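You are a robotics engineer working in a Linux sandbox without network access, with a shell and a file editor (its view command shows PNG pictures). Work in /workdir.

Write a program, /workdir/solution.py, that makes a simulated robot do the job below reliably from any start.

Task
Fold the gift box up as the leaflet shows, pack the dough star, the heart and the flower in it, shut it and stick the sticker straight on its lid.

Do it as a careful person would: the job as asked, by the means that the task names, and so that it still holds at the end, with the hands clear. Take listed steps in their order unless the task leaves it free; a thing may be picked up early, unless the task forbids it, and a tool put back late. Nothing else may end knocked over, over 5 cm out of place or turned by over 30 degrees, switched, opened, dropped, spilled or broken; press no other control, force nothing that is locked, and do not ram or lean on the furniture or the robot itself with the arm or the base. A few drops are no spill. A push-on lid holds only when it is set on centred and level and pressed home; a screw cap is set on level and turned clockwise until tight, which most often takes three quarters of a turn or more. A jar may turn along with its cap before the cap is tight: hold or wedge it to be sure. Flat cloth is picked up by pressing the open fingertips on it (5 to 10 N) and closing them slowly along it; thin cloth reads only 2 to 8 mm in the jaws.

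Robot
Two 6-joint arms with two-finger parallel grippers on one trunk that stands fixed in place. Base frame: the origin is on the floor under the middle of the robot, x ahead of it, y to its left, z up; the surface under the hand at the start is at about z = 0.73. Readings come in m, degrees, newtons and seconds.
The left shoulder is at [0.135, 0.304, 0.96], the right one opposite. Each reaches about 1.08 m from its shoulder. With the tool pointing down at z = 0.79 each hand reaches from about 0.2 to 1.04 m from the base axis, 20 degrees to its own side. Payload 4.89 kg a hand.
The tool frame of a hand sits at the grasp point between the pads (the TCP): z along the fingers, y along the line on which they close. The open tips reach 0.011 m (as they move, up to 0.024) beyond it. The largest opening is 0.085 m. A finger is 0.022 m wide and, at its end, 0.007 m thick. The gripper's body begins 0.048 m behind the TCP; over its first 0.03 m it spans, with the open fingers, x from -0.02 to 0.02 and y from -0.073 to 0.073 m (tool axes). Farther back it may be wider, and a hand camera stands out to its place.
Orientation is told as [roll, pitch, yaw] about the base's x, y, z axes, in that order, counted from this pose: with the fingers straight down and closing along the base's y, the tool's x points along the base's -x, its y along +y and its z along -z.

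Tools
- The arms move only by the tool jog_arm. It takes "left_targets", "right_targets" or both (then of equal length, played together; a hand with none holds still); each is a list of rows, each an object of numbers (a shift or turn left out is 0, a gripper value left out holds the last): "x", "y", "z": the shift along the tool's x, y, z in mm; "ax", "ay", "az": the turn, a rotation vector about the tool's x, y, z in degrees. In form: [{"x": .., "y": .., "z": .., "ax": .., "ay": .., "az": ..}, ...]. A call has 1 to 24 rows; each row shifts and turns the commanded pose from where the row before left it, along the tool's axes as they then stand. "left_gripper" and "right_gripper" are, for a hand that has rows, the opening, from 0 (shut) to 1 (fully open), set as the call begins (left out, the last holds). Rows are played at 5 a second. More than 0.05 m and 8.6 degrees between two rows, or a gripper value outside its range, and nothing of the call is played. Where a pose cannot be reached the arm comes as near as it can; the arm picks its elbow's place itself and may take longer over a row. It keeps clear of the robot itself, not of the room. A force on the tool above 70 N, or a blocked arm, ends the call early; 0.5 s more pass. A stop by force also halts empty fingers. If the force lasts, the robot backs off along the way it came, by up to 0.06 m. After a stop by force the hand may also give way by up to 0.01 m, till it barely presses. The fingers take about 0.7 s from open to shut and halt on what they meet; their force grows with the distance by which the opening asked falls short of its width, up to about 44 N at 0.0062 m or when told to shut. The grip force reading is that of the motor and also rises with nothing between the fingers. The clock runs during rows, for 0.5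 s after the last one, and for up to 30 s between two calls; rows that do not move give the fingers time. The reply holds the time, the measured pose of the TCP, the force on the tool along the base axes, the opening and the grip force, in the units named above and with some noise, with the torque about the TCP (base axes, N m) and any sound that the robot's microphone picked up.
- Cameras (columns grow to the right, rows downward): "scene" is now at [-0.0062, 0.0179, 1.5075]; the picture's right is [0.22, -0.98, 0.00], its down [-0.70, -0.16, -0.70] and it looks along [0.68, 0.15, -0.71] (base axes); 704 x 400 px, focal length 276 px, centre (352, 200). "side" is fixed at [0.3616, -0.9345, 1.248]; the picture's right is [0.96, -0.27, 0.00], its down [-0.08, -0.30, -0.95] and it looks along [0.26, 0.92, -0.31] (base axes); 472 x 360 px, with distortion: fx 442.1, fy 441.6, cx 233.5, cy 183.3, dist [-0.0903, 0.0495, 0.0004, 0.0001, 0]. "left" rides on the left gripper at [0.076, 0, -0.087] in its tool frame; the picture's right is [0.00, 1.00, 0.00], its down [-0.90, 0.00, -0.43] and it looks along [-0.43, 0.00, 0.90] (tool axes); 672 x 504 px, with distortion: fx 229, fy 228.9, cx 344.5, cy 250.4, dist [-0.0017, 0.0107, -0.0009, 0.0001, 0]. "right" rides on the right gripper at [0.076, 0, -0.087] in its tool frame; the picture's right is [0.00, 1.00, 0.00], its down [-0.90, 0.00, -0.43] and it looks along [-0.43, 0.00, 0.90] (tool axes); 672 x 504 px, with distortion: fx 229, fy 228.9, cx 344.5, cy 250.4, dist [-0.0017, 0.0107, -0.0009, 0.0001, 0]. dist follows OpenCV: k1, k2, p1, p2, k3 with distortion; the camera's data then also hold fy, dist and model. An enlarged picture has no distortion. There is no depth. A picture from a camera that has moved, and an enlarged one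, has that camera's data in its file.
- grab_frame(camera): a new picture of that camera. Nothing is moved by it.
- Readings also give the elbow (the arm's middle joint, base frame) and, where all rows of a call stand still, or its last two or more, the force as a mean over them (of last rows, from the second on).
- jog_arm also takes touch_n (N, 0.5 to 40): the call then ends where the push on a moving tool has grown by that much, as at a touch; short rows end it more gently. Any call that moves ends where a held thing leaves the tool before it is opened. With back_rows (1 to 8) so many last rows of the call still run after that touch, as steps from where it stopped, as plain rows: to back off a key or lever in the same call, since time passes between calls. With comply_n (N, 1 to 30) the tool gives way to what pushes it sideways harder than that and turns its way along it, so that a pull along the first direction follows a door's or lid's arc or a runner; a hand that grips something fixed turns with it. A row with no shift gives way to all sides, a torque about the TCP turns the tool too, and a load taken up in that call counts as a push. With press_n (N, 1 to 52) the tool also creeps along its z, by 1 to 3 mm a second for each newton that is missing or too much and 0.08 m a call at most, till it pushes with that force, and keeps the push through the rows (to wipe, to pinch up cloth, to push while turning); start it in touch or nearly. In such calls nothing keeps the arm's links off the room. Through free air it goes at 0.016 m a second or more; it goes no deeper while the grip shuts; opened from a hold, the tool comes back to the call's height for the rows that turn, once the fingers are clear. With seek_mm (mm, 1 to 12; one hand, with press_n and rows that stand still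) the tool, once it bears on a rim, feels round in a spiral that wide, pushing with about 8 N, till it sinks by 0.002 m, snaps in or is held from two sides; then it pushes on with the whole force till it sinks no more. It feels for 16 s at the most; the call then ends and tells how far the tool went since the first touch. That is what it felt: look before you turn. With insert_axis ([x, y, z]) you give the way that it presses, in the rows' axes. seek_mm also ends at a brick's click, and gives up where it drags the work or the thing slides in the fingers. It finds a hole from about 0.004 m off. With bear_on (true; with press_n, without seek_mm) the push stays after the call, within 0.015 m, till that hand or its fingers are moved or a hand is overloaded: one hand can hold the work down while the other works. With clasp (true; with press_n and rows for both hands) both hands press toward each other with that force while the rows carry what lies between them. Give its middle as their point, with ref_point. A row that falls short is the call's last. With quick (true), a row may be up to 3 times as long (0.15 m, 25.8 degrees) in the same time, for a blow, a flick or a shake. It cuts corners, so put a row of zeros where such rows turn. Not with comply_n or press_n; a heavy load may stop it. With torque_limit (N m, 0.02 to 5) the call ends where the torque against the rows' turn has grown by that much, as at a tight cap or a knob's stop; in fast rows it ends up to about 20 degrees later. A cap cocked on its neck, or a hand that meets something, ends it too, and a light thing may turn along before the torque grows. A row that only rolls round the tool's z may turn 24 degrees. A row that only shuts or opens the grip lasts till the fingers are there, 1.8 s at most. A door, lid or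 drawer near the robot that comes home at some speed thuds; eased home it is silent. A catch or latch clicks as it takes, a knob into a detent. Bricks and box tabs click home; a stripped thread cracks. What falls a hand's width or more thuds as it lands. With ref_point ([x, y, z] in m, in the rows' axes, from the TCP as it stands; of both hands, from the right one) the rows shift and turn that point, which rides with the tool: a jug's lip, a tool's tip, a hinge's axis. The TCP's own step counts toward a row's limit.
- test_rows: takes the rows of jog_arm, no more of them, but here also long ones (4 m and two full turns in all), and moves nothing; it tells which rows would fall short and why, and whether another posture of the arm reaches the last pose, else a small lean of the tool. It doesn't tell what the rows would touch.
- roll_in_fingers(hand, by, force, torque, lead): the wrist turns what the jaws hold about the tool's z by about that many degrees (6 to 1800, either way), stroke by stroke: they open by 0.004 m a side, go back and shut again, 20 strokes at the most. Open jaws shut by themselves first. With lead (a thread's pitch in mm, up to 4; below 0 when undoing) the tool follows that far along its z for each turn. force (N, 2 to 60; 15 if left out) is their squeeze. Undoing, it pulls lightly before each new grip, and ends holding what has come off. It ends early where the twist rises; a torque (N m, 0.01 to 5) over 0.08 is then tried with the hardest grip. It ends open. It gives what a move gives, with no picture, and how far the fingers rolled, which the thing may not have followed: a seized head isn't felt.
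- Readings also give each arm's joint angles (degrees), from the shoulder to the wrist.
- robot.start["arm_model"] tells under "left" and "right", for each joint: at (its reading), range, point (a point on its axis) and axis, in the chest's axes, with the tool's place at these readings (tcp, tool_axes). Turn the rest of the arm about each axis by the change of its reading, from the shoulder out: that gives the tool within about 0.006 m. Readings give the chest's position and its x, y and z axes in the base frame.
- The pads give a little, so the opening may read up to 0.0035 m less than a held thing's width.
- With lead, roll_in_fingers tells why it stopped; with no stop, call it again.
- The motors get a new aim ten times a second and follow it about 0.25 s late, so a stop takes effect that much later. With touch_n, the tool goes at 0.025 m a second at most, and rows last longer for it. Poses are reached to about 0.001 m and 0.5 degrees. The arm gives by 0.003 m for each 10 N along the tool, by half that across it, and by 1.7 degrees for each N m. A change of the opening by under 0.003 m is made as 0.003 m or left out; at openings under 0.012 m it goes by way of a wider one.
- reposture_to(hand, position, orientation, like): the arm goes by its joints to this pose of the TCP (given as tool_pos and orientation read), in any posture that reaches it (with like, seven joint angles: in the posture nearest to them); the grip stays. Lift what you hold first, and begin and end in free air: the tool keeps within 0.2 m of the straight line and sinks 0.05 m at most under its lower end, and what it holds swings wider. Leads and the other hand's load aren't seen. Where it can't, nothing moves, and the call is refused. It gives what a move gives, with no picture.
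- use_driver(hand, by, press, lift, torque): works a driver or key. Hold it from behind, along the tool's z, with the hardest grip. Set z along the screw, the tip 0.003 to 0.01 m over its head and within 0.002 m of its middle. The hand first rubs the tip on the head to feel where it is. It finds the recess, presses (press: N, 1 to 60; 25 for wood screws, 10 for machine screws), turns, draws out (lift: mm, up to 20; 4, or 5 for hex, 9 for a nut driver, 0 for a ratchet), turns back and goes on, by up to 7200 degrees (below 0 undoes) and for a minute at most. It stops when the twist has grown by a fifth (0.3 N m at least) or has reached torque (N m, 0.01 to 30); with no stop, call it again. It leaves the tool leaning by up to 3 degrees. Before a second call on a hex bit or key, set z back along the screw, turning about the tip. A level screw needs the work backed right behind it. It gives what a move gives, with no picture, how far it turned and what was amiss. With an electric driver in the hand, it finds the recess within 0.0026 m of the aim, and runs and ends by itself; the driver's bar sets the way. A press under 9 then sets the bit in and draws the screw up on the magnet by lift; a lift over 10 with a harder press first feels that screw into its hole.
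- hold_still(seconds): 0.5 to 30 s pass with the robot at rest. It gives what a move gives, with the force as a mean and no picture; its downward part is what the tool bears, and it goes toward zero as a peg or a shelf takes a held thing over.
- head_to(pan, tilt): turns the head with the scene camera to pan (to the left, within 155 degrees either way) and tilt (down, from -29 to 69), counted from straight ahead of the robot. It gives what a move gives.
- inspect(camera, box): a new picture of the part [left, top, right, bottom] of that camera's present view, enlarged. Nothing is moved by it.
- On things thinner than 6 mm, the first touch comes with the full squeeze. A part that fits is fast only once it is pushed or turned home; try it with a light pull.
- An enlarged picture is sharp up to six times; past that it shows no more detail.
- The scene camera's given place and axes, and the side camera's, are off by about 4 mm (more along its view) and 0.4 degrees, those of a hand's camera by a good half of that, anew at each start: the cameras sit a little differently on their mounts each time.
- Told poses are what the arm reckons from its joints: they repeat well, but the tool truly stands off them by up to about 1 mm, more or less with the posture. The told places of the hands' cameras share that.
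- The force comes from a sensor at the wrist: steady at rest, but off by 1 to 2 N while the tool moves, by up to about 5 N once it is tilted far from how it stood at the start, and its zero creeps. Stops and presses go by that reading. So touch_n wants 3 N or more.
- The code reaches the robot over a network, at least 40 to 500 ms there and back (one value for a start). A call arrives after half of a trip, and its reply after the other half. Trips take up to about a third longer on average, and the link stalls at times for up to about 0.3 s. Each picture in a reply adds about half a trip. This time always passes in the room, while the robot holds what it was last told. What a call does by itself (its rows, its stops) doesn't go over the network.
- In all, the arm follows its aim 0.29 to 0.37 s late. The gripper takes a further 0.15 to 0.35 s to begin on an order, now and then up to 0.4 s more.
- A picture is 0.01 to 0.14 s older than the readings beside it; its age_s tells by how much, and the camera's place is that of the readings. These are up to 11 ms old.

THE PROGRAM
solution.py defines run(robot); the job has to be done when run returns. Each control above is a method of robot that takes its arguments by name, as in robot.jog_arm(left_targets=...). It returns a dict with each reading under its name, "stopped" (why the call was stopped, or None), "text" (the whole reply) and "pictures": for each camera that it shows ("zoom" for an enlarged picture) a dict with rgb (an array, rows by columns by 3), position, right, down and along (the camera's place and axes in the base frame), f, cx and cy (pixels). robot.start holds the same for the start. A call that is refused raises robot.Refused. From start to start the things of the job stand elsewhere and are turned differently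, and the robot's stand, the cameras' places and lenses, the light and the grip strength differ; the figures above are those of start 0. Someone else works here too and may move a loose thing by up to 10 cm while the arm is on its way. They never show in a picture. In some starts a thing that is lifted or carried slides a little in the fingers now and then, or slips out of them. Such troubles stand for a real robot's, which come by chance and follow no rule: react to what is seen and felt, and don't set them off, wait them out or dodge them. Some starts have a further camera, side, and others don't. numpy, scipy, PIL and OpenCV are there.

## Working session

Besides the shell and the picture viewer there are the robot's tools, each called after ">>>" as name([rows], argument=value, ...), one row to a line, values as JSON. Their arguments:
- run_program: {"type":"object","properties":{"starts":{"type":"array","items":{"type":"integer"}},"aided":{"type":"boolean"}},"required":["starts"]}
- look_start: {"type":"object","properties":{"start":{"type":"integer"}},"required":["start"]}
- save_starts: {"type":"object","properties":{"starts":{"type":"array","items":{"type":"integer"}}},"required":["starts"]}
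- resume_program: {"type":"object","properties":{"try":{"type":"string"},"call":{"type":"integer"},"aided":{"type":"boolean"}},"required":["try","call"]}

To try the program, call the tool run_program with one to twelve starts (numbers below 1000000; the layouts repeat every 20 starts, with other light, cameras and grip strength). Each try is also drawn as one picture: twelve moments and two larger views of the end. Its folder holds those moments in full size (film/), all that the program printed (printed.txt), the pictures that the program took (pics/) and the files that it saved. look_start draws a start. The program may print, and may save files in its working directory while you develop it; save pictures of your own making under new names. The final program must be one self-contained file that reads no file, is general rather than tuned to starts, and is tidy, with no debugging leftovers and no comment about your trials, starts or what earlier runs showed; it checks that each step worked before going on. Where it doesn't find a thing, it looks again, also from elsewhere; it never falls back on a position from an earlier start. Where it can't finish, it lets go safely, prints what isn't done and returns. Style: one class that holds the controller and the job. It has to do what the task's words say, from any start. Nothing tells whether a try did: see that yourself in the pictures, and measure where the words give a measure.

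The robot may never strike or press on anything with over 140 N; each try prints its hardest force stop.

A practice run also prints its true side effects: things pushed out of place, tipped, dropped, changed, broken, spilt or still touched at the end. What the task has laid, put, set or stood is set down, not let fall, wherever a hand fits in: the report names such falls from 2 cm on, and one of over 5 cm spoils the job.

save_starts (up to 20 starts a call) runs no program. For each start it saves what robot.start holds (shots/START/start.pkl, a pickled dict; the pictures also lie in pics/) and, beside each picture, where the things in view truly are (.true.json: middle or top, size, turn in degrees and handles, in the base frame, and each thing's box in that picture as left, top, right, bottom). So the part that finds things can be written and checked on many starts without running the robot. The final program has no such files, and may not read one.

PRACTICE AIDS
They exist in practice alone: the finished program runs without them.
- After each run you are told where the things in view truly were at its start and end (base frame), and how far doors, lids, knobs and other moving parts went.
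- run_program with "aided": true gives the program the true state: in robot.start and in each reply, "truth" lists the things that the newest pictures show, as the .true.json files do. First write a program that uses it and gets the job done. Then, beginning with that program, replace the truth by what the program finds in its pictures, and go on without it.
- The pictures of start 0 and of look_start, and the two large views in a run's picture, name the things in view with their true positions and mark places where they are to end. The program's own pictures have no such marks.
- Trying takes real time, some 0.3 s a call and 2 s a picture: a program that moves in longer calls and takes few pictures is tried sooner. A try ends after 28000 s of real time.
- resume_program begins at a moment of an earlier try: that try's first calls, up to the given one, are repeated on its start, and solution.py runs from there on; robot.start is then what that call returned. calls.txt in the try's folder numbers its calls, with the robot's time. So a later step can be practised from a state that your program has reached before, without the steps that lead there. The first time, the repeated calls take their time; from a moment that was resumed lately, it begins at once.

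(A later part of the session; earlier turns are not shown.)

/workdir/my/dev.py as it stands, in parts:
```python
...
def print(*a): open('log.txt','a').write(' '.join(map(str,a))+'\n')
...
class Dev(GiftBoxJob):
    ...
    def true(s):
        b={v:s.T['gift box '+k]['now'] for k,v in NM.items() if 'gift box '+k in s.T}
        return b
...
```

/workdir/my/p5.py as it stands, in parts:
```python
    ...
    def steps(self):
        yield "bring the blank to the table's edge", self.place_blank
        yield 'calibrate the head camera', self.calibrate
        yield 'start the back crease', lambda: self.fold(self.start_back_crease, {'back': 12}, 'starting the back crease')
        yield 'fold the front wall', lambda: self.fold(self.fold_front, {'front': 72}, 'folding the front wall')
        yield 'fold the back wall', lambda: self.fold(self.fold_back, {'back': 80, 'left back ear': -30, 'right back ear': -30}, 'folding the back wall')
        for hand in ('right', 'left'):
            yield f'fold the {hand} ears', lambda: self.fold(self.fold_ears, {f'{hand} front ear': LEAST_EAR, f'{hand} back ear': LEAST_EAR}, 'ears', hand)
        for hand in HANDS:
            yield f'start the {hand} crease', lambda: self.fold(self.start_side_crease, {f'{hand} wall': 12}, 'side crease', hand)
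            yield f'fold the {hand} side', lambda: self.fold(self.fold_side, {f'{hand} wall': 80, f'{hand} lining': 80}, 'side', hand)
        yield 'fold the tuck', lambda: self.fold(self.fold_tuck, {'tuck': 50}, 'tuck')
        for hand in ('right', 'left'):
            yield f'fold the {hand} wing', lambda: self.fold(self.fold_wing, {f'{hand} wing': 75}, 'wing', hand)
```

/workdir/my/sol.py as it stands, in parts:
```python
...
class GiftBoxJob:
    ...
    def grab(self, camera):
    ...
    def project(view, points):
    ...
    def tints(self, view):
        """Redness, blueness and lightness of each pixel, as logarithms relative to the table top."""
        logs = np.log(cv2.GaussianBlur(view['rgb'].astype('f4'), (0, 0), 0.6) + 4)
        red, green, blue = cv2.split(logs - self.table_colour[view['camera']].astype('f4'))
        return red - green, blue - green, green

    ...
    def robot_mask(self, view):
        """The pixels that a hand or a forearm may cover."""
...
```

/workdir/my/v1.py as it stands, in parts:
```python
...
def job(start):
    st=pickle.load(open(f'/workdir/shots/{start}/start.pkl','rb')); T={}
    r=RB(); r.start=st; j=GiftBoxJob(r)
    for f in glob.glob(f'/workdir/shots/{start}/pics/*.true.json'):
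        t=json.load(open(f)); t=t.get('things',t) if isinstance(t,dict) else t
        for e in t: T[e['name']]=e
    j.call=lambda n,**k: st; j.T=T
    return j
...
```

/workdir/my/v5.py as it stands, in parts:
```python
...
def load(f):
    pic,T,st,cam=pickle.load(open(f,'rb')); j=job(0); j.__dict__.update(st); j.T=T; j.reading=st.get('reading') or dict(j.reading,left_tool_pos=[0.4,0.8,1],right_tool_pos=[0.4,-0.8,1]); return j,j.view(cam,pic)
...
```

>>> run_program(starts=[10,11,12], aided=true)

```text
start 10: the program ran to its end; ended at 304 s after 135 calls; force stops 0; side effects: home box front is still touched; picture: runs/045_start10/film.png
truly, at the start (base frame, m): gift box middle [0.664, 0.054, 0.731], turned -107.0 degrees; dough star middle [0.834, 0.434, 0.739], turned 124.0 degrees; gift box inside top [0.668, 0.053, 0.733], turned -107.0 degrees; heart middle [0.78, 0.271, 0.739], turned 62.0 degrees; flower middle [0.92, 0.309, 0.739], turned -65.0 degrees; sticker middle [0.738, -0.282, 0.805], turned -83.0 degrees; gift box right inner wall middle [0.611, -0.115, 0.731], turned to 0.0 degrees (shut 90.0, open 0.0); gift box right wall top middle [0.62, -0.086, 0.731], turned to 0.0 degrees (shut 90.0, open 0.0); gift box right outer wall middle [0.629, -0.057, 0.731], turned to -0.0 degrees (shut 90.0, open 0.0); gift box right front ear middle [0.552, -0.026, 0.731], turned to -0.0 degrees (shut 90.0, open 0.0); gift box right back ear middle [0.71, -0.076, 0.731], turned to 0.0 degrees (shut 90.0, open 0.0); dough bead middle [0.76, 0.535, 0.748], turned 90.0 degrees; leg piece middle [0.679, 0.549, 0.735], turned 25.0 degrees; gift box front wall middle [0.584, 0.079, 0.731], turned to 0.0 degrees (shut 90.0, open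 0.0); gift box right lid wing middle [0.795, -0.089, 0.731], turned to 0.0 degrees (shut 90.0, open 0.0); gift box back wall middle [0.744, 0.029, 0.731], turned to -0.0 degrees (shut 90.0, open 0.0)
truly, at the end (base frame, m): gift box middle [0.643, 0.042, 0.732], turned -90.0 degrees; dough star middle [0.834, 0.434, 0.739], turned 124.0 degrees; gift box inside top [0.647, 0.042, 0.733], turned -90.0 degrees; heart middle [0.78, 0.271, 0.739], turned 62.0 degrees; flower middle [0.92, 0.309, 0.739], turned -65.0 degrees; sticker middle [0.738, -0.282, 0.805], turned -83.0 degrees; gift box front wall middle [0.586, 0.042, 0.759], turned to 90.2 degrees (shut 90.0, open 0.0); gift box right front ear middle [0.612, -0.042, 0.758], turned to 91.9 degrees (shut 90.0, open 0.0); gift box right back ear middle [0.676, -0.043, 0.758], turned to 88.8 degrees (shut 90.0, open 0.0); gift box right outer wall middle [0.644, -0.074, 0.732], turned to 1.0 degrees (shut 90.0, open 0.0); gift box back wall middle [0.7, 0.043, 0.759], turned to 88.2 degrees (shut 90.0, open 0.0); gift box right wall top middle [0.644, -0.105, 0.732], turned to 0.9 degrees (shut 90.0, open 0.0); gift box left front ear middle [0.61, 0.127, 0.758], turned to 89.5 degrees (shut 90.0, open 0.0); gift box left inner wall middle [0.642, 0.124, 0.76], turned to 90.1 degrees (shut 90.0, open 0.0); gift box left wall top middle [0.642, 0.127, 0.787], turned to 89.2 degrees (shut 90.0, open 0.0); gift box left outer wall middle [0.642, 0.131, 0.76], turned to 89.5 degrees (shut 90.0, open 0.0)
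truly, parts that move: gift box right inner wall turns from 90 (shut) to 0 (open) degrees: 0 at the start, 0 to 0.2 on the way, 0.1 at the end; gift box right wall top turns from 90 (shut) to 0 (open) degrees: 0 at the start, -0.2 to 2.1 on the way, 0.9 at the end; gift box right outer wall turns from 90 (shut) to 0 (open) degrees: -0 at the start, -0.2 to 1 on the way, 1 at the end; gift box right front ear turns from 90 (shut) to 0 (open) degrees: -0 at the start, -3.7 to 166.2 on the way, 91.9 at the end; gift box right back ear turns from 90 (shut) to 0 (open) degrees: 0 at the start, -27.8 to 158.5 on the way, 88.8 at the end; gift box front wall turns from 90 (shut) to 0 (open) degrees: 0 at the start, 0 to 136.6 on the way, 90.2 at the end; gift box right lid wing turns from 90 (shut) to 0 (open) degrees: 0 at the start, 0 to 0.2 on the way, 0.2 at the end; gift box back wall turns from 90 (shut) to 0 (open) degrees: -0 at the start, -0 to 147.7 on the way, 88.2 at the end

start 11: the program ran to its end; ended at 322 s after 146 calls; force stops 0; side effects: home box front is still touched; picture: runs/045_start11/film.png
truly, at the start (base frame, m): gift box middle [0.529, 0.006, 0.731], turned -147.0 degrees; dough star middle [0.695, 0.384, 0.739], turned -159.0 degrees; gift box inside top [0.531, 0.003, 0.733], turned -147.0 degrees; heart middle [0.437, 0.209, 0.739], turned -143.0 degrees; flower middle [0.577, 0.302, 0.739], turned 152.0 degrees; sticker middle [0.535, -0.294, 0.805], turned -125.0 degrees; dough bead middle [0.56, 0.485, 0.748], turned 90.0 degrees; tail knob middle [0.66, 0.485, 0.747], turned -90.0 degrees; leg piece middle [0.479, 0.499, 0.735], turned 25.0 degrees; dough bead middle [0.48, 0.6, 0.748], turned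 90.0 degrees; gift box back wall middle [0.575, -0.065, 0.731], turned to -0.0 degrees (shut 90.0, open 0.0); gift box lid middle [0.619, -0.134, 0.731], turned to -0.0 degrees (shut 90.0, open 0.0); gift box right back ear middle [0.482, -0.123, 0.731], turned to 0.0 degrees (shut 90.0, open 0.0); gift box right lid wing middle [0.538, -0.187, 0.731], turned to 0.0 degrees (shut 90.0, open 0.0); gift box right outer wall middle [0.431, -0.057, 0.731], turned to -0.0 degrees (shut 90.0, open 0.0); gift box left back ear middle [0.666, -0.004, 0.731], turned to 0.0 degrees (shut 90.0, open 0.0)
truly, at the end (base frame, m): gift box middle [0.445, -0.032, 0.732], turned -89.0 degrees; dough star middle [0.695, 0.384, 0.739], turned -159.0 degrees; gift box inside top [0.449, -0.032, 0.733], turned -89.0 degrees; heart middle [0.437, 0.209, 0.739], turned -143.0 degrees; flower middle [0.577, 0.302, 0.739], turned 152.0 degrees; sticker middle [0.53, -0.299, 0.805], turned -120.0 degrees; gift box front wall middle [0.389, -0.033, 0.759], turned to 89.8 degrees (shut 90.0, open 0.0); gift box right front ear middle [0.415, -0.117, 0.758], turned to 89.9 degrees (shut 90.0, open 0.0); gift box right back ear middle [0.479, -0.116, 0.758], turned to 90.5 degrees (shut 90.0, open 0.0); gift box right outer wall middle [0.447, -0.148, 0.732], turned to 0.9 degrees (shut 90.0, open 0.0); gift box back wall middle [0.502, -0.031, 0.759], turned to 88.3 degrees (shut 90.0, open 0.0); gift box right wall top middle [0.448, -0.179, 0.732], turned to 0.9 degrees (shut 90.0, open 0.0); gift box left front ear middle [0.412, 0.053, 0.758], turned to 89.5 degrees (shut 90.0, open 0.0); gift box left inner wall middle [0.444, 0.049, 0.759], turned to 86.7 degrees (shut 90.0, open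 0.0); gift box left wall top middle [0.443, 0.053, 0.787], turned to 92.5 degrees (shut 90.0, open 0.0); gift box left outer wall middle [0.443, 0.057, 0.759], turned to 89.5 degrees (shut 90.0, open 0.0)
truly, parts that move: gift box back wall turns from 90 (shut) to 0 (open) degrees: -0 at the start, -0 to 147.5 on the way, 88.3 at the end; gift box lid turns from 90 (shut) to 0 (open) degrees: -0 at the start, -0.1 to 8.9 on the way, 1.2 at the end; gift box right back ear turns from 90 (shut) to 0 (open) degrees: 0 at the start, -27.8 to 161.7 on the way, 90.5 at the end; gift box right lid wing turns from 90 (shut) to 0 (open) degrees: 0 at the start, 0 to 1.4 on the way, 1 at the end; gift box right outer wall turns from 90 (shut) to 0 (open) degrees: -0 at the start, -0.2 to 1.1 on the way, 0.9 at the end; gift box left back ear turns from 90 (shut) to 0 (open) degrees: 0 at the start, -27.8 to 160.9 on the way, 89.5 at the end; gift box left front ear turns from 90 (shut) to 0 (open) degrees: -0 at the start, -9.6 to 164.8 on the way, 89.5 at the end; gift box front wall turns from 90 (shut) to 0 (open) degrees: 0 at the start, 0 to 139.3 on the way, 89.8 at the end

start 12: the program ran to its end; ended at 393 s after 173 calls; force stops 0; side effects: home box front is still touched; picture: runs/045_start12/film.png
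truly, at the start (base frame, m): gift box middle [0.632, -0.092, 0.731], turned 54.0 degrees; dough star middle [0.821, 0.26, 0.739], turned 106.0 degrees; gift box inside top [0.628, -0.09, 0.733], turned 54.0 degrees; heart middle [0.667, 0.266, 0.739], turned -159.0 degrees; flower middle [0.598, 0.192, 0.739], turned 103.0 degrees; sticker middle [0.622, -0.387, 0.805], turned -59.0 degrees; sticker feeder middle [0.673, -0.356, 0.767], turned -59.0 degrees; gift box left inner wall middle [0.526, -0.235, 0.731], turned to 0.0 degrees (shut 90.0, open 0.0); gift box left wall top middle [0.544, -0.21, 0.731], turned to 0.0 degrees (shut 90.0, open 0.0); gift box left front ear middle [0.633, -0.229, 0.731], turned to -0.0 degrees (shut 90.0, open 0.0); gift box left outer wall middle [0.563, -0.185, 0.731], turned to -0.0 degrees (shut 90.0, open 0.0); gift box left back ear middle [0.5, -0.131, 0.731], turned to 0.0 degrees (shut 90.0, open 0.0); dough bead middle [0.66, 0.435, 0.748], turned 90.0 degrees; black round brick middle [0.567, -0.487, 0.742], turned -92.0 degrees; gift box front wall middle [0.699, -0.142, 0.731], turned to 0.0 degrees (shut 90.0, open 0.0); leg piece middle [0.579, 0.449, 0.735], turned 25.0 degrees
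truly, at the end (base frame, m): gift box middle [0.543, -0.041, 0.732], turned -89.0 degrees; dough star middle [0.821, 0.26, 0.739], turned 106.0 degrees; gift box inside top [0.547, -0.041, 0.733], turned -89.0 degrees; heart middle [0.667, 0.266, 0.739], turned -159.0 degrees; flower middle [0.598, 0.192, 0.739], turned 103.0 degrees; sticker middle [0.622, -0.387, 0.805], turned -59.0 degrees; gift box front wall middle [0.486, -0.042, 0.759], turned to 89.9 degrees (shut 90.0, open 0.0); gift box right front ear middle [0.513, -0.126, 0.758], turned to 90.5 degrees (shut 90.0, open 0.0); gift box right back ear middle [0.577, -0.125, 0.758], turned to 90.5 degrees (shut 90.0, open 0.0); gift box right outer wall middle [0.545, -0.157, 0.732], turned to 0.5 degrees (shut 90.0, open 0.0); gift box back wall middle [0.6, -0.039, 0.759], turned to 88.3 degrees (shut 90.0, open 0.0); gift box right wall top middle [0.546, -0.188, 0.732], turned to 1.0 degrees (shut 90.0, open 0.0); gift box left front ear middle [0.509, 0.044, 0.758], turned to 89.5 degrees (shut 90.0, open 0.0); gift box left inner wall middle [0.541, 0.041, 0.759], turned to 87.9 degrees (shut 90.0, open 0.0); gift box left wall top middle [0.54, 0.044, 0.787], turned to 91.3 degrees (shut 90.0, open 0.0); gift box left outer wall middle [0.54, 0.048, 0.759], turned to 89.5 degrees (shut 90.0, open 0.0)
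truly, parts that move: gift box left inner wall turns from 90 (shut) to 0 (open) degrees: 0 at the start, 0 to 109.9 on the way, 87.9 at the end; gift box left wall top turns from 90 (shut) to 0 (open) degrees: 0 at the start, -0.1 to 98.8 on the way, 91.3 at the end; gift box left front ear turns from 90 (shut) to 0 (open) degrees: -0 at the start, -7.3 to 163.3 on the way, 89.5 at the end; gift box left outer wall turns from 90 (shut) to 0 (open) degrees: -0 at the start, -0.1 to 90.5 on the way, 89.5 at the end; gift box left back ear turns from 90 (shut) to 0 (open) degrees: 0 at the start, -25.3 to 161.7 on the way, 89.5 at the end; gift box front wall turns from 90 (shut) to 0 (open) degrees: 0 at the start, 0 to 138.3 on the way, 89.9 at the end; gift box lid turns from 90 (shut) to 0 (open) degrees: -0 at the start, -0.1 to 8.9 on the way, 0.9 at the end; gift box right lid wing turns from 90 (shut) to 0 (open) degrees: 0 at the start, 0 to 0.6 on the way, 0.5 at the end
```

```bash
cd /workdir; for s in 10 11 12; do my/l $s | grep -v '| $' | cut -c1-210 | sed -n '/^\[5\]/,$p'; done; my/l 11 | head -30 | cut -c1-200
```

```text
[5] fold the right ears #54 t=135 err(-1.2,0.5,-0.3)
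  look q0.77 mv(-0.9,0.2,0.1) err(-1.4,0.4,-0.4) Rfe 94/92 Rbe 90/89 | front=90 back=80 Lbe=-13 Rfe=92 Rbe=89
[6] fold the left ears #64 t=166 err(-1.4,0.4,-0.4)
  look q0.82 mv(-0.2,-0.0,-0.0) err(-1.1,0.4,-0.4)  | front=80
  look q0.79 mv(0.1,-2.3,0.1) err(-0.3,0.7,-0.5) Lfe 93/92 Lbe 92/92 | front=90 Lfe=92 Lbe=92
[7] start the left crease #77 t=202 err(-0.3,0.7,-0.5)
[8] fold the left side #80 t=210 err(-0.8,0.4,0.5)
   #93 fold_side:847 L(-82.4,0.8,18.8) F(-0.2,-10.6,40.8) o18.7 
   #94 fold_side:847 L(-82.3,1.9,15.3) F(-1.3,-9.3,41.3) o19.1 
   #98 fold_side:852 L(-259.2,-40.6,190.3) F(-0.4,-0.7,0.4) o34.3 heard: click, click 
  look q0.79 mv(0.2,0.1,-0.1) err(-1.0,0.3,-0.4) Lwal 89/90 Llin 18/99 | back=88 Lfe=90 Lwal=90 Lrim=80 Llin=99
  look q0.78 mv(0.8,-0.0,0.0) err(-0.8,0.3,-0.4) Lwal 89/90 Llin 18/93 | Lrim=86 Llin=93
  look q0.79 mv(0.1,0.2,-0.1) err(-0.9,0.1,-0.3) Lwal 89/90 Llin 19/90 | Lrim=89 Llin=90
FAILED side did not work
end #135 t=304 err(-0.9,0.1,-0.3)
[5] fold the right ears #68 t=160 err(-0.2,-0.3,0.0)
  look q0.82 mv(-0.3,-1.1,-0.0) err(0.1,-0.2,0.0) Rfe 90/90 Rbe 91/91 | front=90 back=77 Lbe=-13 Rfe=90 Rbe=91
[6] fold the left ears #78 t=190 err(0.1,-0.2,0.0)
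  look q0.86 mv(-0.0,-0.0,-0.0) err(0.2,-0.2,0.0)  | front=81
  look q0.82 mv(-0.3,-1.0,0.2) err(0.4,-0.2,-0.1) Lfe 92/91 Lbe 91/90 | front=90 Lfe=91 Lbe=90
[7] start the left crease #91 t=225 err(0.4,-0.2,-0.1)
[8] fold the left side #94 t=233 err(0.8,-0.3,-0.0)
   #106 fold_side:847 L(-84.6,0.1,19.9) F(-4.0,-7.1,35.0) o9.7 heard: click, click 
  look q0.81 mv(0.3,-0.2,0.0) err(0.4,-0.0,-0.1) Lwal 89/90 Llin 21/96 | back=88 Lwal=90 Lrim=83 Llin=96
  look q0.79 mv(0.3,0.1,-0.1) err(0.1,-0.1,0.0) Lwal 89/90 Llin 21/91 | Lrim=89 Llin=91
  look q0.79 mv(-0.1,0.1,0.0) err(0.2,-0.2,-0.0) Lwal 89/90 Llin 20/87 | Lrim=92 Llin=87
FAILED side did not work
end #146 t=322 err(0.2,-0.2,-0.0)
[5] fold the right ears #95 t=227 err(0.0,0.2,-0.3)
  look q0.78 mv(-0.1,-1.5,0.2) err(-0.9,0.7,-0.5) Rfe 92/91 Rbe 92/91 | front=90 back=78 Lbe=-12 Rfe=91 Rbe=91
[6] fold the left ears #105 t=258 err(-0.9,0.7,-0.5)
  look q0.84 mv(-0.6,0.3,-0.1) err(-0.3,0.4,-0.5)  | front=81
  look q0.80 mv(-0.2,-2.2,0.1) err(0.8,0.6,0.5) Lfe 92/90 Lbe 92/91 | front=90 Lfe=90 Lbe=91
[7] start the left crease #118 t=294 err(0.8,0.6,0.5)
[8] fold the left side #121 t=302 err(1.1,0.6,0.5)
   #133 fold_side:847 L(-84.0,1.0,21.6) F(-3.2,-5.7,33.6) o9.6 heard: click, click 
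  look q0.76 mv(0.6,-0.0,0.1) err(0.5,0.6,0.3) Lwal 89/90 Llin 18/98 | back=88 Lwal=90 Lrim=81 Llin=98
  look q0.76 mv(-0.2,0.0,-0.0) err(0.8,0.6,0.3) Lwal 89/90 Llin 18/92 | Lrim=87 Llin=92
  look q0.76 mv(0.2,0.6,-0.3) err(0.6,1.0,-0.4) Lwal 89/90 Llin 18/88 | Lrim=91 Llin=88
FAILED side did not work
end #173 t=393 err(0.6,1.0,-0.4)
== 045_start11
[0] bring the blank to the table's edge #0 t=0 
  look q0.86 mv(-2.3,0.1,-1.1) err(2.6,-1.5,0.1)  | 
  look q0.89 mv(-1.4,0.0,-1.4) err(1.8,-2.2,0.4)  | 
  look q0.86 mv(1.4,-1.5,-0.9) err(0.7,-3.2,-0.1)  | 
  look q0.86 mv(1.5,-2.6,0.1) err(0.5,-3.4,-0.1)  | 
[1] calibrate the head camera #24 t=50 err(0.5,-3.4,-0.1)
  look q0.85 mv(0.1,-0.0,0.0) err(0.4,-3.3,-0.1)  | 
[2] start the back crease #33 t=66 err(0.6,-0.1,-0.1)
  look q0.79 mv(0.4,2.2,0.4) err(0.2,2.6,0.5) rock 21/nan back -0/20 back -0/20 | back=20
[3] fold the front wall #40 t=81 err(0.2,2.6,0.5)
  look q0.81 mv(0.3,-0.2,0.4) err(-0.0,0.9,0.0) rock 2/nan back 20/20 front 78/81 | front=81
[4] fold the back wall #50 t=106 err(-0.0,0.9,0.0)
   #65 fold_back:749 R(130.2,-14.2,29.7) F(-0.1,0.0,-0.4) o34.0 stopped in row 2 (right hand): the held thing left the tool; the commanded pose is now the measured one 
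  look q0.85 mv(0.1,1.2,0.0) err(-0.2,-0.3,0.0) rock -0/nan back 90/88 back 90/88 Lbe -15/-28 Rbe -15/-13 | back=88 Lbe=-28 Rbe=-13
[5] fold the right ears #68 t=160 err(-0.2,-0.3,0.0)
  look q0.82 mv(-0.3,-1.1,-0.0) err(0.1,-0.2,0.0) Rfe 90/90 Rbe 91/91 | front=90 back=77 Lbe=-13 Rfe=90 Rbe=91
[6] fold the left ears #78 t=190 err(0.1,-0.2,0.0)
  look q0.86 mv(-0.0,-0.0,-0.0) err(0.2,-0.2,0.0)  | front=81
  look q0.82 mv(-0.3,-1.0,0.2) err(0.4,-0.2,-0.1) Lfe 92/91 Lbe 91/90 | front=90 Lfe=91 Lbe=90
[7] start the left crease #91 t=225 err(0.4,-0.2,-0.1)
  look q0.80 mv(-0.3,0.1,-0.1) err(0.8,-0.3,-0.0) Lwal 20/0 | 
[8] fold the left side #94 t=233 err(0.8,-0.3,-0.0)
   #106 fold_side:847 L(-84.6,0.1,19.9) F(-4.0,-7.1,35.0) o9.7 heard: click, click 
  look q0.81 mv(0.3,-0.2,0.0) err(0.4,-0.0,-0.1) Lwal 89/90 Llin 21/96 | back=88 Lwal=90 Lrim=83 Llin=96
  look q0.79 mv(0.3,0.1,-0.1) err(0.1,-0.1,0.0) Lwal 89/90 Llin 21/91 | Lrim=89 Llin=91
  look q0.79 mv(-0.1,0.1,0.0) err(0.2,-0.2,-0.0) Lwal 89/90 Llin 20/87 | Lrim=92 Llin=87
FAILED side did not work
end #146 t=322 err(0.2,-0.2,-0.0)
```

```bash
cd /workdir; python - <<'E'
import re
s=open('my/p5.py').read()
s=s.replace("{f'{hand} wall': 80, f'{hand} lining': 80}","{f'{hand} wall': 80}")
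open('my/p5.py','w').write(s)
E
my/mk last=14 from=45_10:8 v=8,10
```

```text
resume 045_start10 call 80
```

>>> resume_program(try="045_start10", call=80, aided=true)

```text
start 10: the program ran to its end; ended at 370 s after 67 calls; force stops 0; side effects: home box front is still touched; picture: runs/046_start10/film.png
truly, at the start (base frame, m): gift box middle [0.664, 0.054, 0.731], turned -107.0 degrees; dough star middle [0.834, 0.434, 0.739], turned 124.0 degrees; gift box inside top [0.668, 0.053, 0.733], turned -107.0 degrees; heart middle [0.78, 0.271, 0.739], turned 62.0 degrees; flower middle [0.92, 0.309, 0.739], turned -65.0 degrees; sticker middle [0.738, -0.282, 0.805], turned -83.0 degrees; gift box right inner wall middle [0.611, -0.115, 0.731], turned to 0.0 degrees (shut 90.0, open 0.0); gift box right wall top middle [0.62, -0.086, 0.731], turned to 0.0 degrees (shut 90.0, open 0.0); gift box right outer wall middle [0.629, -0.057, 0.731], turned to -0.0 degrees (shut 90.0, open 0.0); gift box right front ear middle [0.552, -0.026, 0.731], turned to -0.0 degrees (shut 90.0, open 0.0); gift box right back ear middle [0.71, -0.076, 0.731], turned to 0.0 degrees (shut 90.0, open 0.0); dough bead middle [0.76, 0.535, 0.748], turned 90.0 degrees; leg piece middle [0.679, 0.549, 0.735], turned 25.0 degrees; gift box front wall middle [0.584, 0.079, 0.731], turned to 0.0 degrees (shut 90.0, open 0.0); gift box right lid wing middle [0.795, -0.089, 0.731], turned to 0.0 degrees (shut 90.0, open 0.0); gift box back wall middle [0.744, 0.029, 0.731], turned to -0.0 degrees (shut 90.0, open 0.0)
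truly, at the end (base frame, m): gift box middle [0.641, 0.042, 0.734], turned -89.0 degrees; dough star middle [0.834, 0.434, 0.739], turned 124.0 degrees; gift box inside top [0.645, 0.042, 0.736], turned -89.0 degrees; heart middle [0.78, 0.271, 0.739], turned 62.0 degrees; flower middle [0.92, 0.309, 0.739], turned -65.0 degrees; sticker middle [0.738, -0.282, 0.805], turned -83.0 degrees; gift box front wall middle [0.584, 0.04, 0.762], turned to 90.2 degrees (shut 90.0, open 0.0); gift box right front ear middle [0.611, -0.044, 0.758], turned to 89.5 degrees (shut 90.0, open 0.0); gift box right inner wall middle [0.642, -0.04, 0.761], turned to 97.3 degrees (shut 90.0, open 0.0); gift box right wall top middle [0.642, -0.045, 0.787], turned to 81.9 degrees (shut 90.0, open 0.0); gift box right outer wall middle [0.642, -0.047, 0.759], turned to 89.5 degrees (shut 90.0, open 0.0); gift box left front ear middle [0.608, 0.126, 0.763], turned to 89.5 degrees (shut 90.0, open 0.0); gift box left inner wall middle [0.639, 0.123, 0.766], turned to 98.6 degrees (shut 90.0, open 0.0); gift box left wall top middle [0.639, 0.126, 0.793], turned to 80.6 degrees (shut 90.0, open 0.0); gift box left outer wall middle [0.639, 0.13, 0.765], turned to 89.6 degrees (shut 90.0, open 0.0); gift box back wall middle [0.698, 0.042, 0.762], turned to 89.2 degrees (shut 90.0, open 0.0)
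truly, parts that move: gift box right inner wall turns from 90 (shut) to 0 (open) degrees: 0 at the start, 0 to 109.5 on the way, 97.3 at the end; gift box right wall top turns from 90 (shut) to 0 (open) degrees: 0 at the start, -0.2 to 98.8 on the way, 81.9 at the end; gift box right outer wall turns from 90 (shut) to 0 (open) degrees: -0 at the start, -0.2 to 90.5 on the way, 89.5 at the end; gift box right front ear turns from 90 (shut) to 0 (open) degrees: -0 at the start, -3.7 to 166.2 on the way, 89.5 at the end; gift box right back ear turns from 90 (shut) to 0 (open) degrees: 0 at the start, -27.8 to 158.5 on the way, 89.5 at the end; gift box front wall turns from 90 (shut) to 0 (open) degrees: 0 at the start, 0 to 136.6 on the way, 90.2 at the end; gift box right lid wing turns from 90 (shut) to 0 (open) degrees: 0 at the start, 0 to 161.4 on the way, 89.3 at the end; gift box back wall turns from 90 (shut) to 0 (open) degrees: -0 at the start, -0 to 147.7 on the way, 89.2 at the end
```

```bash
cd /workdir; my/l | cut -c1-200
```

```text
== 046_start10
[8] fold the left side #80 t=211 
   #81 right_back_wall:811 L(-209.9,59.6,230.1) F(-1.2,-0.7,-0.7) o0.0 back=87
   #82 fold_side:837 L(-144.0,-0.0,86.8) F(-0.8,-0.4,0.0) o0.0 Lwal=63 Lrim=6 Llin=5
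   #83 fold_side:839 L(-150.7,-0.1,84.2) F(-0.6,-0.7,-0.5) o48.4 Lwal=72
   #84 fold_side:840 L(-75.3,0.1,57.3) F(-1.3,-0.6,2.0) o48.8 Lwal=90 Lrim=75 Llin=12
   #85 fold_side:841 L(-72.7,0.3,18.5) F(-0.1,0.0,2.4) o48.8 Lrim=99 Llin=38
   #86 fold_side:843 L(-75.6,-0.2,20.5) F(1.5,-1.1,0.1) o48.8 
   #87 fold_side:844 L(-75.5,0.0,21.0) F(1.7,-0.2,0.5) o35.1 Llin=45
   #88 fold_side:843 L(-79.2,0.2,20.5) F(2.6,-0.0,0.1) o35.5 Llin=50
   #89 fold_side:844 L(-79.9,0.7,20.6) F(1.0,1.0,0.2) o23.0 Llin=60
   #90 fold_side:843 L(-82.4,-0.1,20.2) F(4.0,-0.0,-0.4) o22.6 Lfe=89
   #91 fold_side:844 L(-82.7,-0.1,20.9) F(1.8,-0.0,1.9) o18.7 Lrim=86 Llin=80
   #92 fold_side:847 L(-82.7,-0.1,20.4) F(-0.2,-8.4,32.3) o18.7 
   #93 fold_side:847 L(-82.3,0.6,18.9) F(-2.1,-11.4,42.3) o19.1 
   #94 fold_side:847 L(-82.1,1.5,15.9) F(-0.7,-9.2,42.2) o19.9 
   #95 fold_side:847 L(-81.6,2.2,12.1) F(1.0,-6.4,42.8) o20.3 
   #96 fold_side:850 L(-85.3,1.1,13.8) F(-2.5,2.7,0.0) o9.4 Lrim=70 Llin=110
   #97 fold_side:851 L(-84.0,-0.1,14.0) F(-0.5,0.0,-0.4) o34.3 Lrim=80 Llin=99
   #98 fold_side:852 L(-260.0,-40.8,190.2) F(0.1,-0.2,0.2) o34.3 heard: click, click 
  look q0.81 mv(0.5,0.4,-0.3) err(-0.3,0.1,-0.2) Lwal 89/90 | 
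[9] start the right crease #99 t=245 err(-0.3,0.1,-0.2)
  look q0.83 mv(0.4,-0.2,0.2) err(-0.7,0.2,-0.4)  | 
  look q0.72 mv(-0.5,0.4,0.2) err(-1.3,-0.2,0.4) Rwal 20/1 | 
[10] fold the right side #107 t=266 err(-1.3,-0.2,0.4)
   #108 fold_side:837 R(145.1,0.3,83.9) F(-0.3,-0.3,0.3) o0.0 Rwal=62 Rrim=6 Rlin=6
   #109 fold_side:839 R(151.4,0.2,82.0) F(0.3,-0.3,0.1) o47.6 Rwal=70
   #110 fold_side:840 R(76.4,0.5,53.9) F(1.1,0.3,2.7) o48.8 Rwal=90 Rrim=81 Rlin=11
   #111 fold_side:841 R(74.1,-0.2,16.2) F(-0.8,-0.3,3.2) o49.1 Rrim=99 Rlin=47
   #112 fold_side:843 R(77.2,0.3,17.9) F(-2.4,-0.3,-0.2) o48.0 Rfe=89 Rlin=44
   #113 fold_side:844 R(77.0,0.4,18.1) F(-2.6,0.2,-0.1) o35.5 Rlin=51
   #114 fold_side:843 R(80.8,-0.0,17.8) F(-3.4,0.0,0.2) o35.5 Rlin=55
   #115 fold_side:844 R(80.5,-0.2,17.8) F(-4.6,-0.6,-0.2) o25.0 Rlin=62
   #116 fold_side:843 R(82.1,-0.1,17.7) F(-8.3,-1.8,-0.2) o25.4 
   #117 fold_side:844 R(85.0,0.3,19.1) F(-1.7,0.7,3.2) o9.4 Rrim=71 Rlin=110
   #118 fold_side:847 R(84.8,0.5,17.9) F(2.3,-8.1,31.2) o9.7 heard: click, click Rrim=82 Rlin=99
   #119 fold_side:850 R(84.8,0.5,17.9) F(0.9,-3.6,14.2) o9.7 
   #120 fold_side:851 R(84.8,0.5,17.9) F(-0.8,-0.4,0.3) o34.3 
   #121 fold_side:852 R(260.2,-40.1,188.6) F(-0.4,0.1,-0.1) o34.3 
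  look q0.75 mv(0.4,-0.4,0.3) err(-1.6,0.3,0.1) Rwal 89/90 | 
[11] fold the tuck #122 t=294 err(-1.6,0.3,0.1)
  look q0.88 mv(-0.4,0.3,0.1) err(-1.2,-0.1,-0.0) tuck 60/61 | tuck=61
[12] fold the right wing #132 t=320 err(-1.2,-0.1,-0.0)
  look q0.63 mv(-0.2,-0.6,0.9) err(-1.0,-0.4,-0.9) Rwin 91/161 | lid=-3 Rwin=161
[13] fold the left wing #138 t=342 err(-1.0,-0.4,-0.9)
  look q0.72 mv(0.5,0.4,-0.8) err(-1.5,-0.9,-0.1)  | Rwin=89
  look q0.50 mv(0.8,0.1,-0.5) err(-1.3,-2.0,0.4) Lwin 105/161 | Lwin=161
end #147 t=370 err(-1.3,-2.0,0.4)
```

```bash
cd /workdir; cat my/v1.py; cat my/show.py | head -30; python - <<'E'
import json,glob,numpy as np
for s in range(20):
    T={}
    for f in glob.glob(f'shots/{s}/pics/*.true.json'):
        t=json.load(open(f)); t=t.get('things',t) if isinstance(t,dict) else t
        T.update({e['name']:e for e in t})
    print(s,' '.join(f"{n[-4:]}({T[n]['centre'][0]*1000:.0f},{T[n]['centre'][1]*1000:.0f},{T[n]['yaw']:.0f})" if n in T else '-' for n in('gift box','dough star','heart','flower','sticker')))
E
```

```text
import sys,pickle,glob,json,time,os
exec(''.join(open(f'/workdir/my/{n}.py').read() for n in ('p1','p2','p3','p3b','p4','p5','p6','p7') if os.path.exists(f'/workdir/my/{n}.py')))
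np.set_printoptions(precision=1,suppress=True,linewidth=200)
NM={'front wall':'front','back wall':'back','lid':'lid','tuck flap':'tuck'}
for h in HANDS: NM.update({f'{h} front ear':f'{h} front ear',f'{h} back ear':f'{h} back ear',f'{h} outer wall':f'{h} wall',f'{h} wall top':f'{h} rim',f'{h} inner wall':f'{h} lining',f'{h} lid wing':f'{h} wing'})
def truebox(T,b=None):
    b=dict(b or dict.fromkeys([*PANELS,'pitch','roll','rock'],0.0)); e=T['gift box']
    b.update(x=e['centre'][0]*1000,y=e['centre'][1]*1000,z=730.,yaw=e['yaw'])
    for k,v in NM.items():
        if 'gift box '+k in T: b[v]=T['gift box '+k]['now']
    return b
class RB: pass
def job(start):
    st=pickle.load(open(f'/workdir/shots/{start}/start.pkl','rb')); T={}
    r=RB(); r.start=st; j=GiftBoxJob(r)
    for f in glob.glob(f'/workdir/shots/{start}/pics/*.true.json'):
        t=json.load(open(f)); t=t.get('things',t) if isinstance(t,dict) else t
        for e in t: T[e['name']]=e
    j.call=lambda n,**k: st; j.T=T
    return j
def overlay(j,v,b):
    im=v['rgb'][:,:,::-1].copy(); d=j.draw_box(v,b)
    e=cv2.Canny(np.uint8(d*255),100,200)>0; im[e]=(0,255,0)
    c,t=j.card_and_table(v); m=np.dstack([t*120,d*100,c*255]).astype('u1')
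    return np.hstack([im,m])

def room(j,zone,things,places):
    c=j.crowding(zone,things,places).max(); return 35*(1-np.sqrt(c))
def plan(j,s):
    g=j.work_place(); r,tight=j.route(g); pt=j.press_tracks(r[np.abs(r[:,2]-r[0,2])<=40])
    print(s,'from %d,%d,%d'%tuple(j.blank_place()),'to %d'%g[0],'room %d %d route %d %d'%(room(j,BLANK+FINGER_ROOM,j.low_things,g),room(j,HAND_ROOM,j.tall_things,g),room(j,BLANK,j.low_things,r[2:]),room(j,BLANK,j.tall_things,r[2:])),int(tight),pt is not None)
    im=j.plan_view(j.frames['scene'],j.frames['scene']['rgb'],j.edge,600,4)[:,:,::-1].copy(); im[150]=(0,255,0)
    for P,c in ((j.low_things,(255,255,255)),(j.tall_things,(255,255,0))):
        for p in P: im[int(p[1]/4+150),int(p[0]/4+150)]=c
    for z in BLANK: cv2.polylines(im,[np.int32(j.placed(flat(z),g)/4+150.5)],False,(0,0,255))
    for h in pt or ():
        for p in pt[h]: cv2.circle(im,(int(p[0]/4+150),int(p[1]/4+150)),1,(0,255,255))
    im=im[110:290][::-1].copy(); cv2.putText(im,str(s),(3,175),0,0.6,(0,255,255),2); return im
def sheet(tiles,n):
    while len(tiles)%n: tiles.append(tiles[0]*0)
    cv2.imwrite('/workdir/my/a.png',np.vstack([np.hstack(tiles[i:i+n]) for i in range(0,len(tiles),n)]))
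import pickle,glob,numpy as np,cv2,sys,os
# show.py run pattern cols scale
run=sorted(glob.glob('runs/*'))[-1] if sys.argv[1]=='l' else glob.glob(f'runs/{int(sys.argv[1]):03d}_*')[0]
pat=sys.argv[2] if len(sys.argv)>2 else '*'
cols=int(sys.argv[3]) if len(sys.argv)>3 else 3
W=int(sys.argv[4]) if len(sys.argv)>4 else 420
fs=sorted(glob.glob(f'{run}/p[0-9]*.pkl'))
if ':' in pat:
    a,b=pat.split(':'); fs=fs[int(a or 0):int(b or 999)]
elif pat!='*': fs=[f for f in fs if any(p in os.path.basename(f) for p in pat.split(','))]
ims=[]
for f in fs:
    im=pickle.load(open(f,'rb'))[0]['rgb'][:,:,::-1]
    im=np.clip(255*(im/255.)**0.8,0,255).astype('u1')
    k=min(W/im.shape[1],W*0.76/im.shape[0]); im=cv2.resize(im,None,fx=k,fy=k,interpolation=cv2.INTER_AREA if k<1 else cv2.INTER_CUBIC)
    o=np.zeros((int(W*0.76)+1,W+1,3),'u1'); o[:im.shape[0],:im.shape[1]]=im
    cv2.putText(o,os.path.basename(f)[1:-4],(3,14),0,0.5,(0,255,255),1); ims.append(o)
while len(ims)%cols: ims.append(ims[0]*0)
cv2.imwrite('my/a.png',np.vstack([np.hstack(ims[i:i+cols]) for i in range(0,len(ims),cols)]))
print(run,len(fs))
0  box(629,135,-76) star(602,493,108) eart(852,459,79) ower(610,393,-91) cker(746,-132,-103)
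1  box(571,-43,-105) star(540,266,-55) eart(850,325,-35) ower(636,213,-166) cker(703,-315,-117)
2  box(819,128,118) star(622,478,-169) eart(855,464,146) ower(675,385,-168) cker(822,-215,-61)
3  box(649,24,-80) star(665,351,-47) eart(760,276,-90) ower(918,359,-170) cker(847,-273,-109)
4  box(559,153,-125) star(643,407,-177) eart(771,218,-115) ower(498,378,-39) cker(662,-300,-98)
5  box(457,64,-92) star(463,375,-78) eart(582,286,91) ower(731,275,-64) cker(618,-226,-92)
6  box(647,108,-88) star(707,415,-74) eart(941,302,13) ower(788,349,74) cker(783,-228,-83)
7  box(681,41,-98) star(819,344,-135) eart(912,335,67) ower(868,193,107) cker(702,-306,-99)
8  box(660,138,-84) star(779,422,88) eart(886,406,38) ower(688,409,-17) cker(718,-195,-127)
9  box(541,111,-95) star(575,398,99) eart(864,377,-70) ower(674,341,119) cker(706,-189,-124)
10  box(664,54,-107) star(834,434,124) eart(780,271,62) ower(920,309,-65) cker(738,-282,-83)
11  box(529,6,-147) star(695,384,-159) eart(437,209,-143) ower(577,302,152) cker(535,-294,-125)
12  box(632,-92,54) star(821,260,106) eart(667,266,-159) ower(598,192,103) cker(622,-387,-59)
13  box(565,-99,-106) star(662,181,-171) eart(550,272,-91) ower(553,192,-111) cker(635,-337,-91)
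14  box(688,-15,-92) star(801,213,176) eart(675,267,140) ower(889,312,153) cker(717,-300,-119)
15  box(546,-73,-102) star(506,218,126) eart(676,302,-121) ower(743,191,114) cker(715,-419,-56)
16  box(548,106,-82) star(717,358,-128) eart(627,384,-128) ower(820,382,48) cker(706,-134,-77)
17  box(585,70,-99) star(654,348,0) eart(786,366,-122) ower(787,215,-129) cker(600,-253,-117)
18  box(564,-20,-100) star(755,278,-167) eart(556,330,-95) ower(606,251,112) cker(550,-313,-83)
19  box(538,127,-77) star(777,362,173) eart(810,448,-100) ower(568,417,-94) cker(629,-215,-57)
```

```bash
cd /workdir
cat > my/v7.py <<'E'
exec(open('/workdir/my/v1.py').read())
rows={}
for s in range(20):
    j=job(s); j.box['x']=j.T['gift box']['centre'][0]*1000
    for cam in ('scene','left'):
        v=j.grab(cam); t=np.dstack(j.tints(v)); m=j.robot_mask(v)
        for n in('dough star','heart','flower','sticker'):
            p=1000*np.array(j.T[n]['centre'])+(0,0,9*(n!='sticker')); px=j.project(v,p[None])[0]
            x,y=np.int32(px+.5)
            if 0<x<t.shape[1] and 0<y<t.shape[0] and not m[y,x]: rows.setdefault((cam,n),[]).append(t[y,x])
    if s<20: rows.setdefault('size',set()).add(str([j.T[n].get('size') for n in('dough star','heart','flower','sticker')]))
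for k,v in rows.items():
    if k=='size': print(v); continue
    v=np.array(v); print(k,len(v),*['(%.2f %.2f %.2f)'%tuple(np.percentile(v[:,i],(0,50,100))) for i in range(3)])
E
python my/v7.py; ls runs/046_start10/*.pkl | tail -22 | xargs -n1 basename | tr '\n' ' '
```

```text
('scene', 'dough star') 20 (0.43 0.47 0.51) (-1.87 -1.49 -0.83) (-0.58 -0.38 -0.29)
('scene', 'heart') 20 (0.09 1.20 1.34) (0.03 0.30 0.39) (-1.46 -1.22 -0.00)
('scene', 'flower') 19 (-1.41 -1.27 -0.66) (0.37 0.46 0.51) (-0.46 -0.35 -0.21)
('scene', 'sticker') 19 (-0.05 0.04 0.20) (0.11 0.13 0.15) (-0.14 0.14 0.27)
('left', 'dough star') 20 (0.30 0.47 0.51) (-1.68 -1.49 -1.28) (-0.54 -0.36 -0.28)
('left', 'heart') 20 (0.31 1.28 1.33) (0.05 0.32 0.36) (-1.46 -1.34 -0.33)
('left', 'flower') 20 (-1.37 -1.29 -1.21) (0.41 0.47 0.50) (-0.45 -0.36 -0.23)
{'[[0.054, 0.051, 0.018], [0.05, 0.041, 0.018], [0.052, 0.047, 0.018], [0.084, 0.046, 0.0]]'}
('left', 'sticker') 2 (-0.05 0.06 0.16) (0.12 0.12 0.12) (-0.06 0.10 0.26)
p017_leftside.pkl p018_starrighcrea.pkl p019_starrighcrea.pkl p020_righside.pkl p021_tuck.pkl p022_righwing.pkl p023_leftwing.pkl p024_leftwing.pkl state10.pkl state11.pkl state12.pkl state13.pkl state8.pkl state9.pkl 
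```

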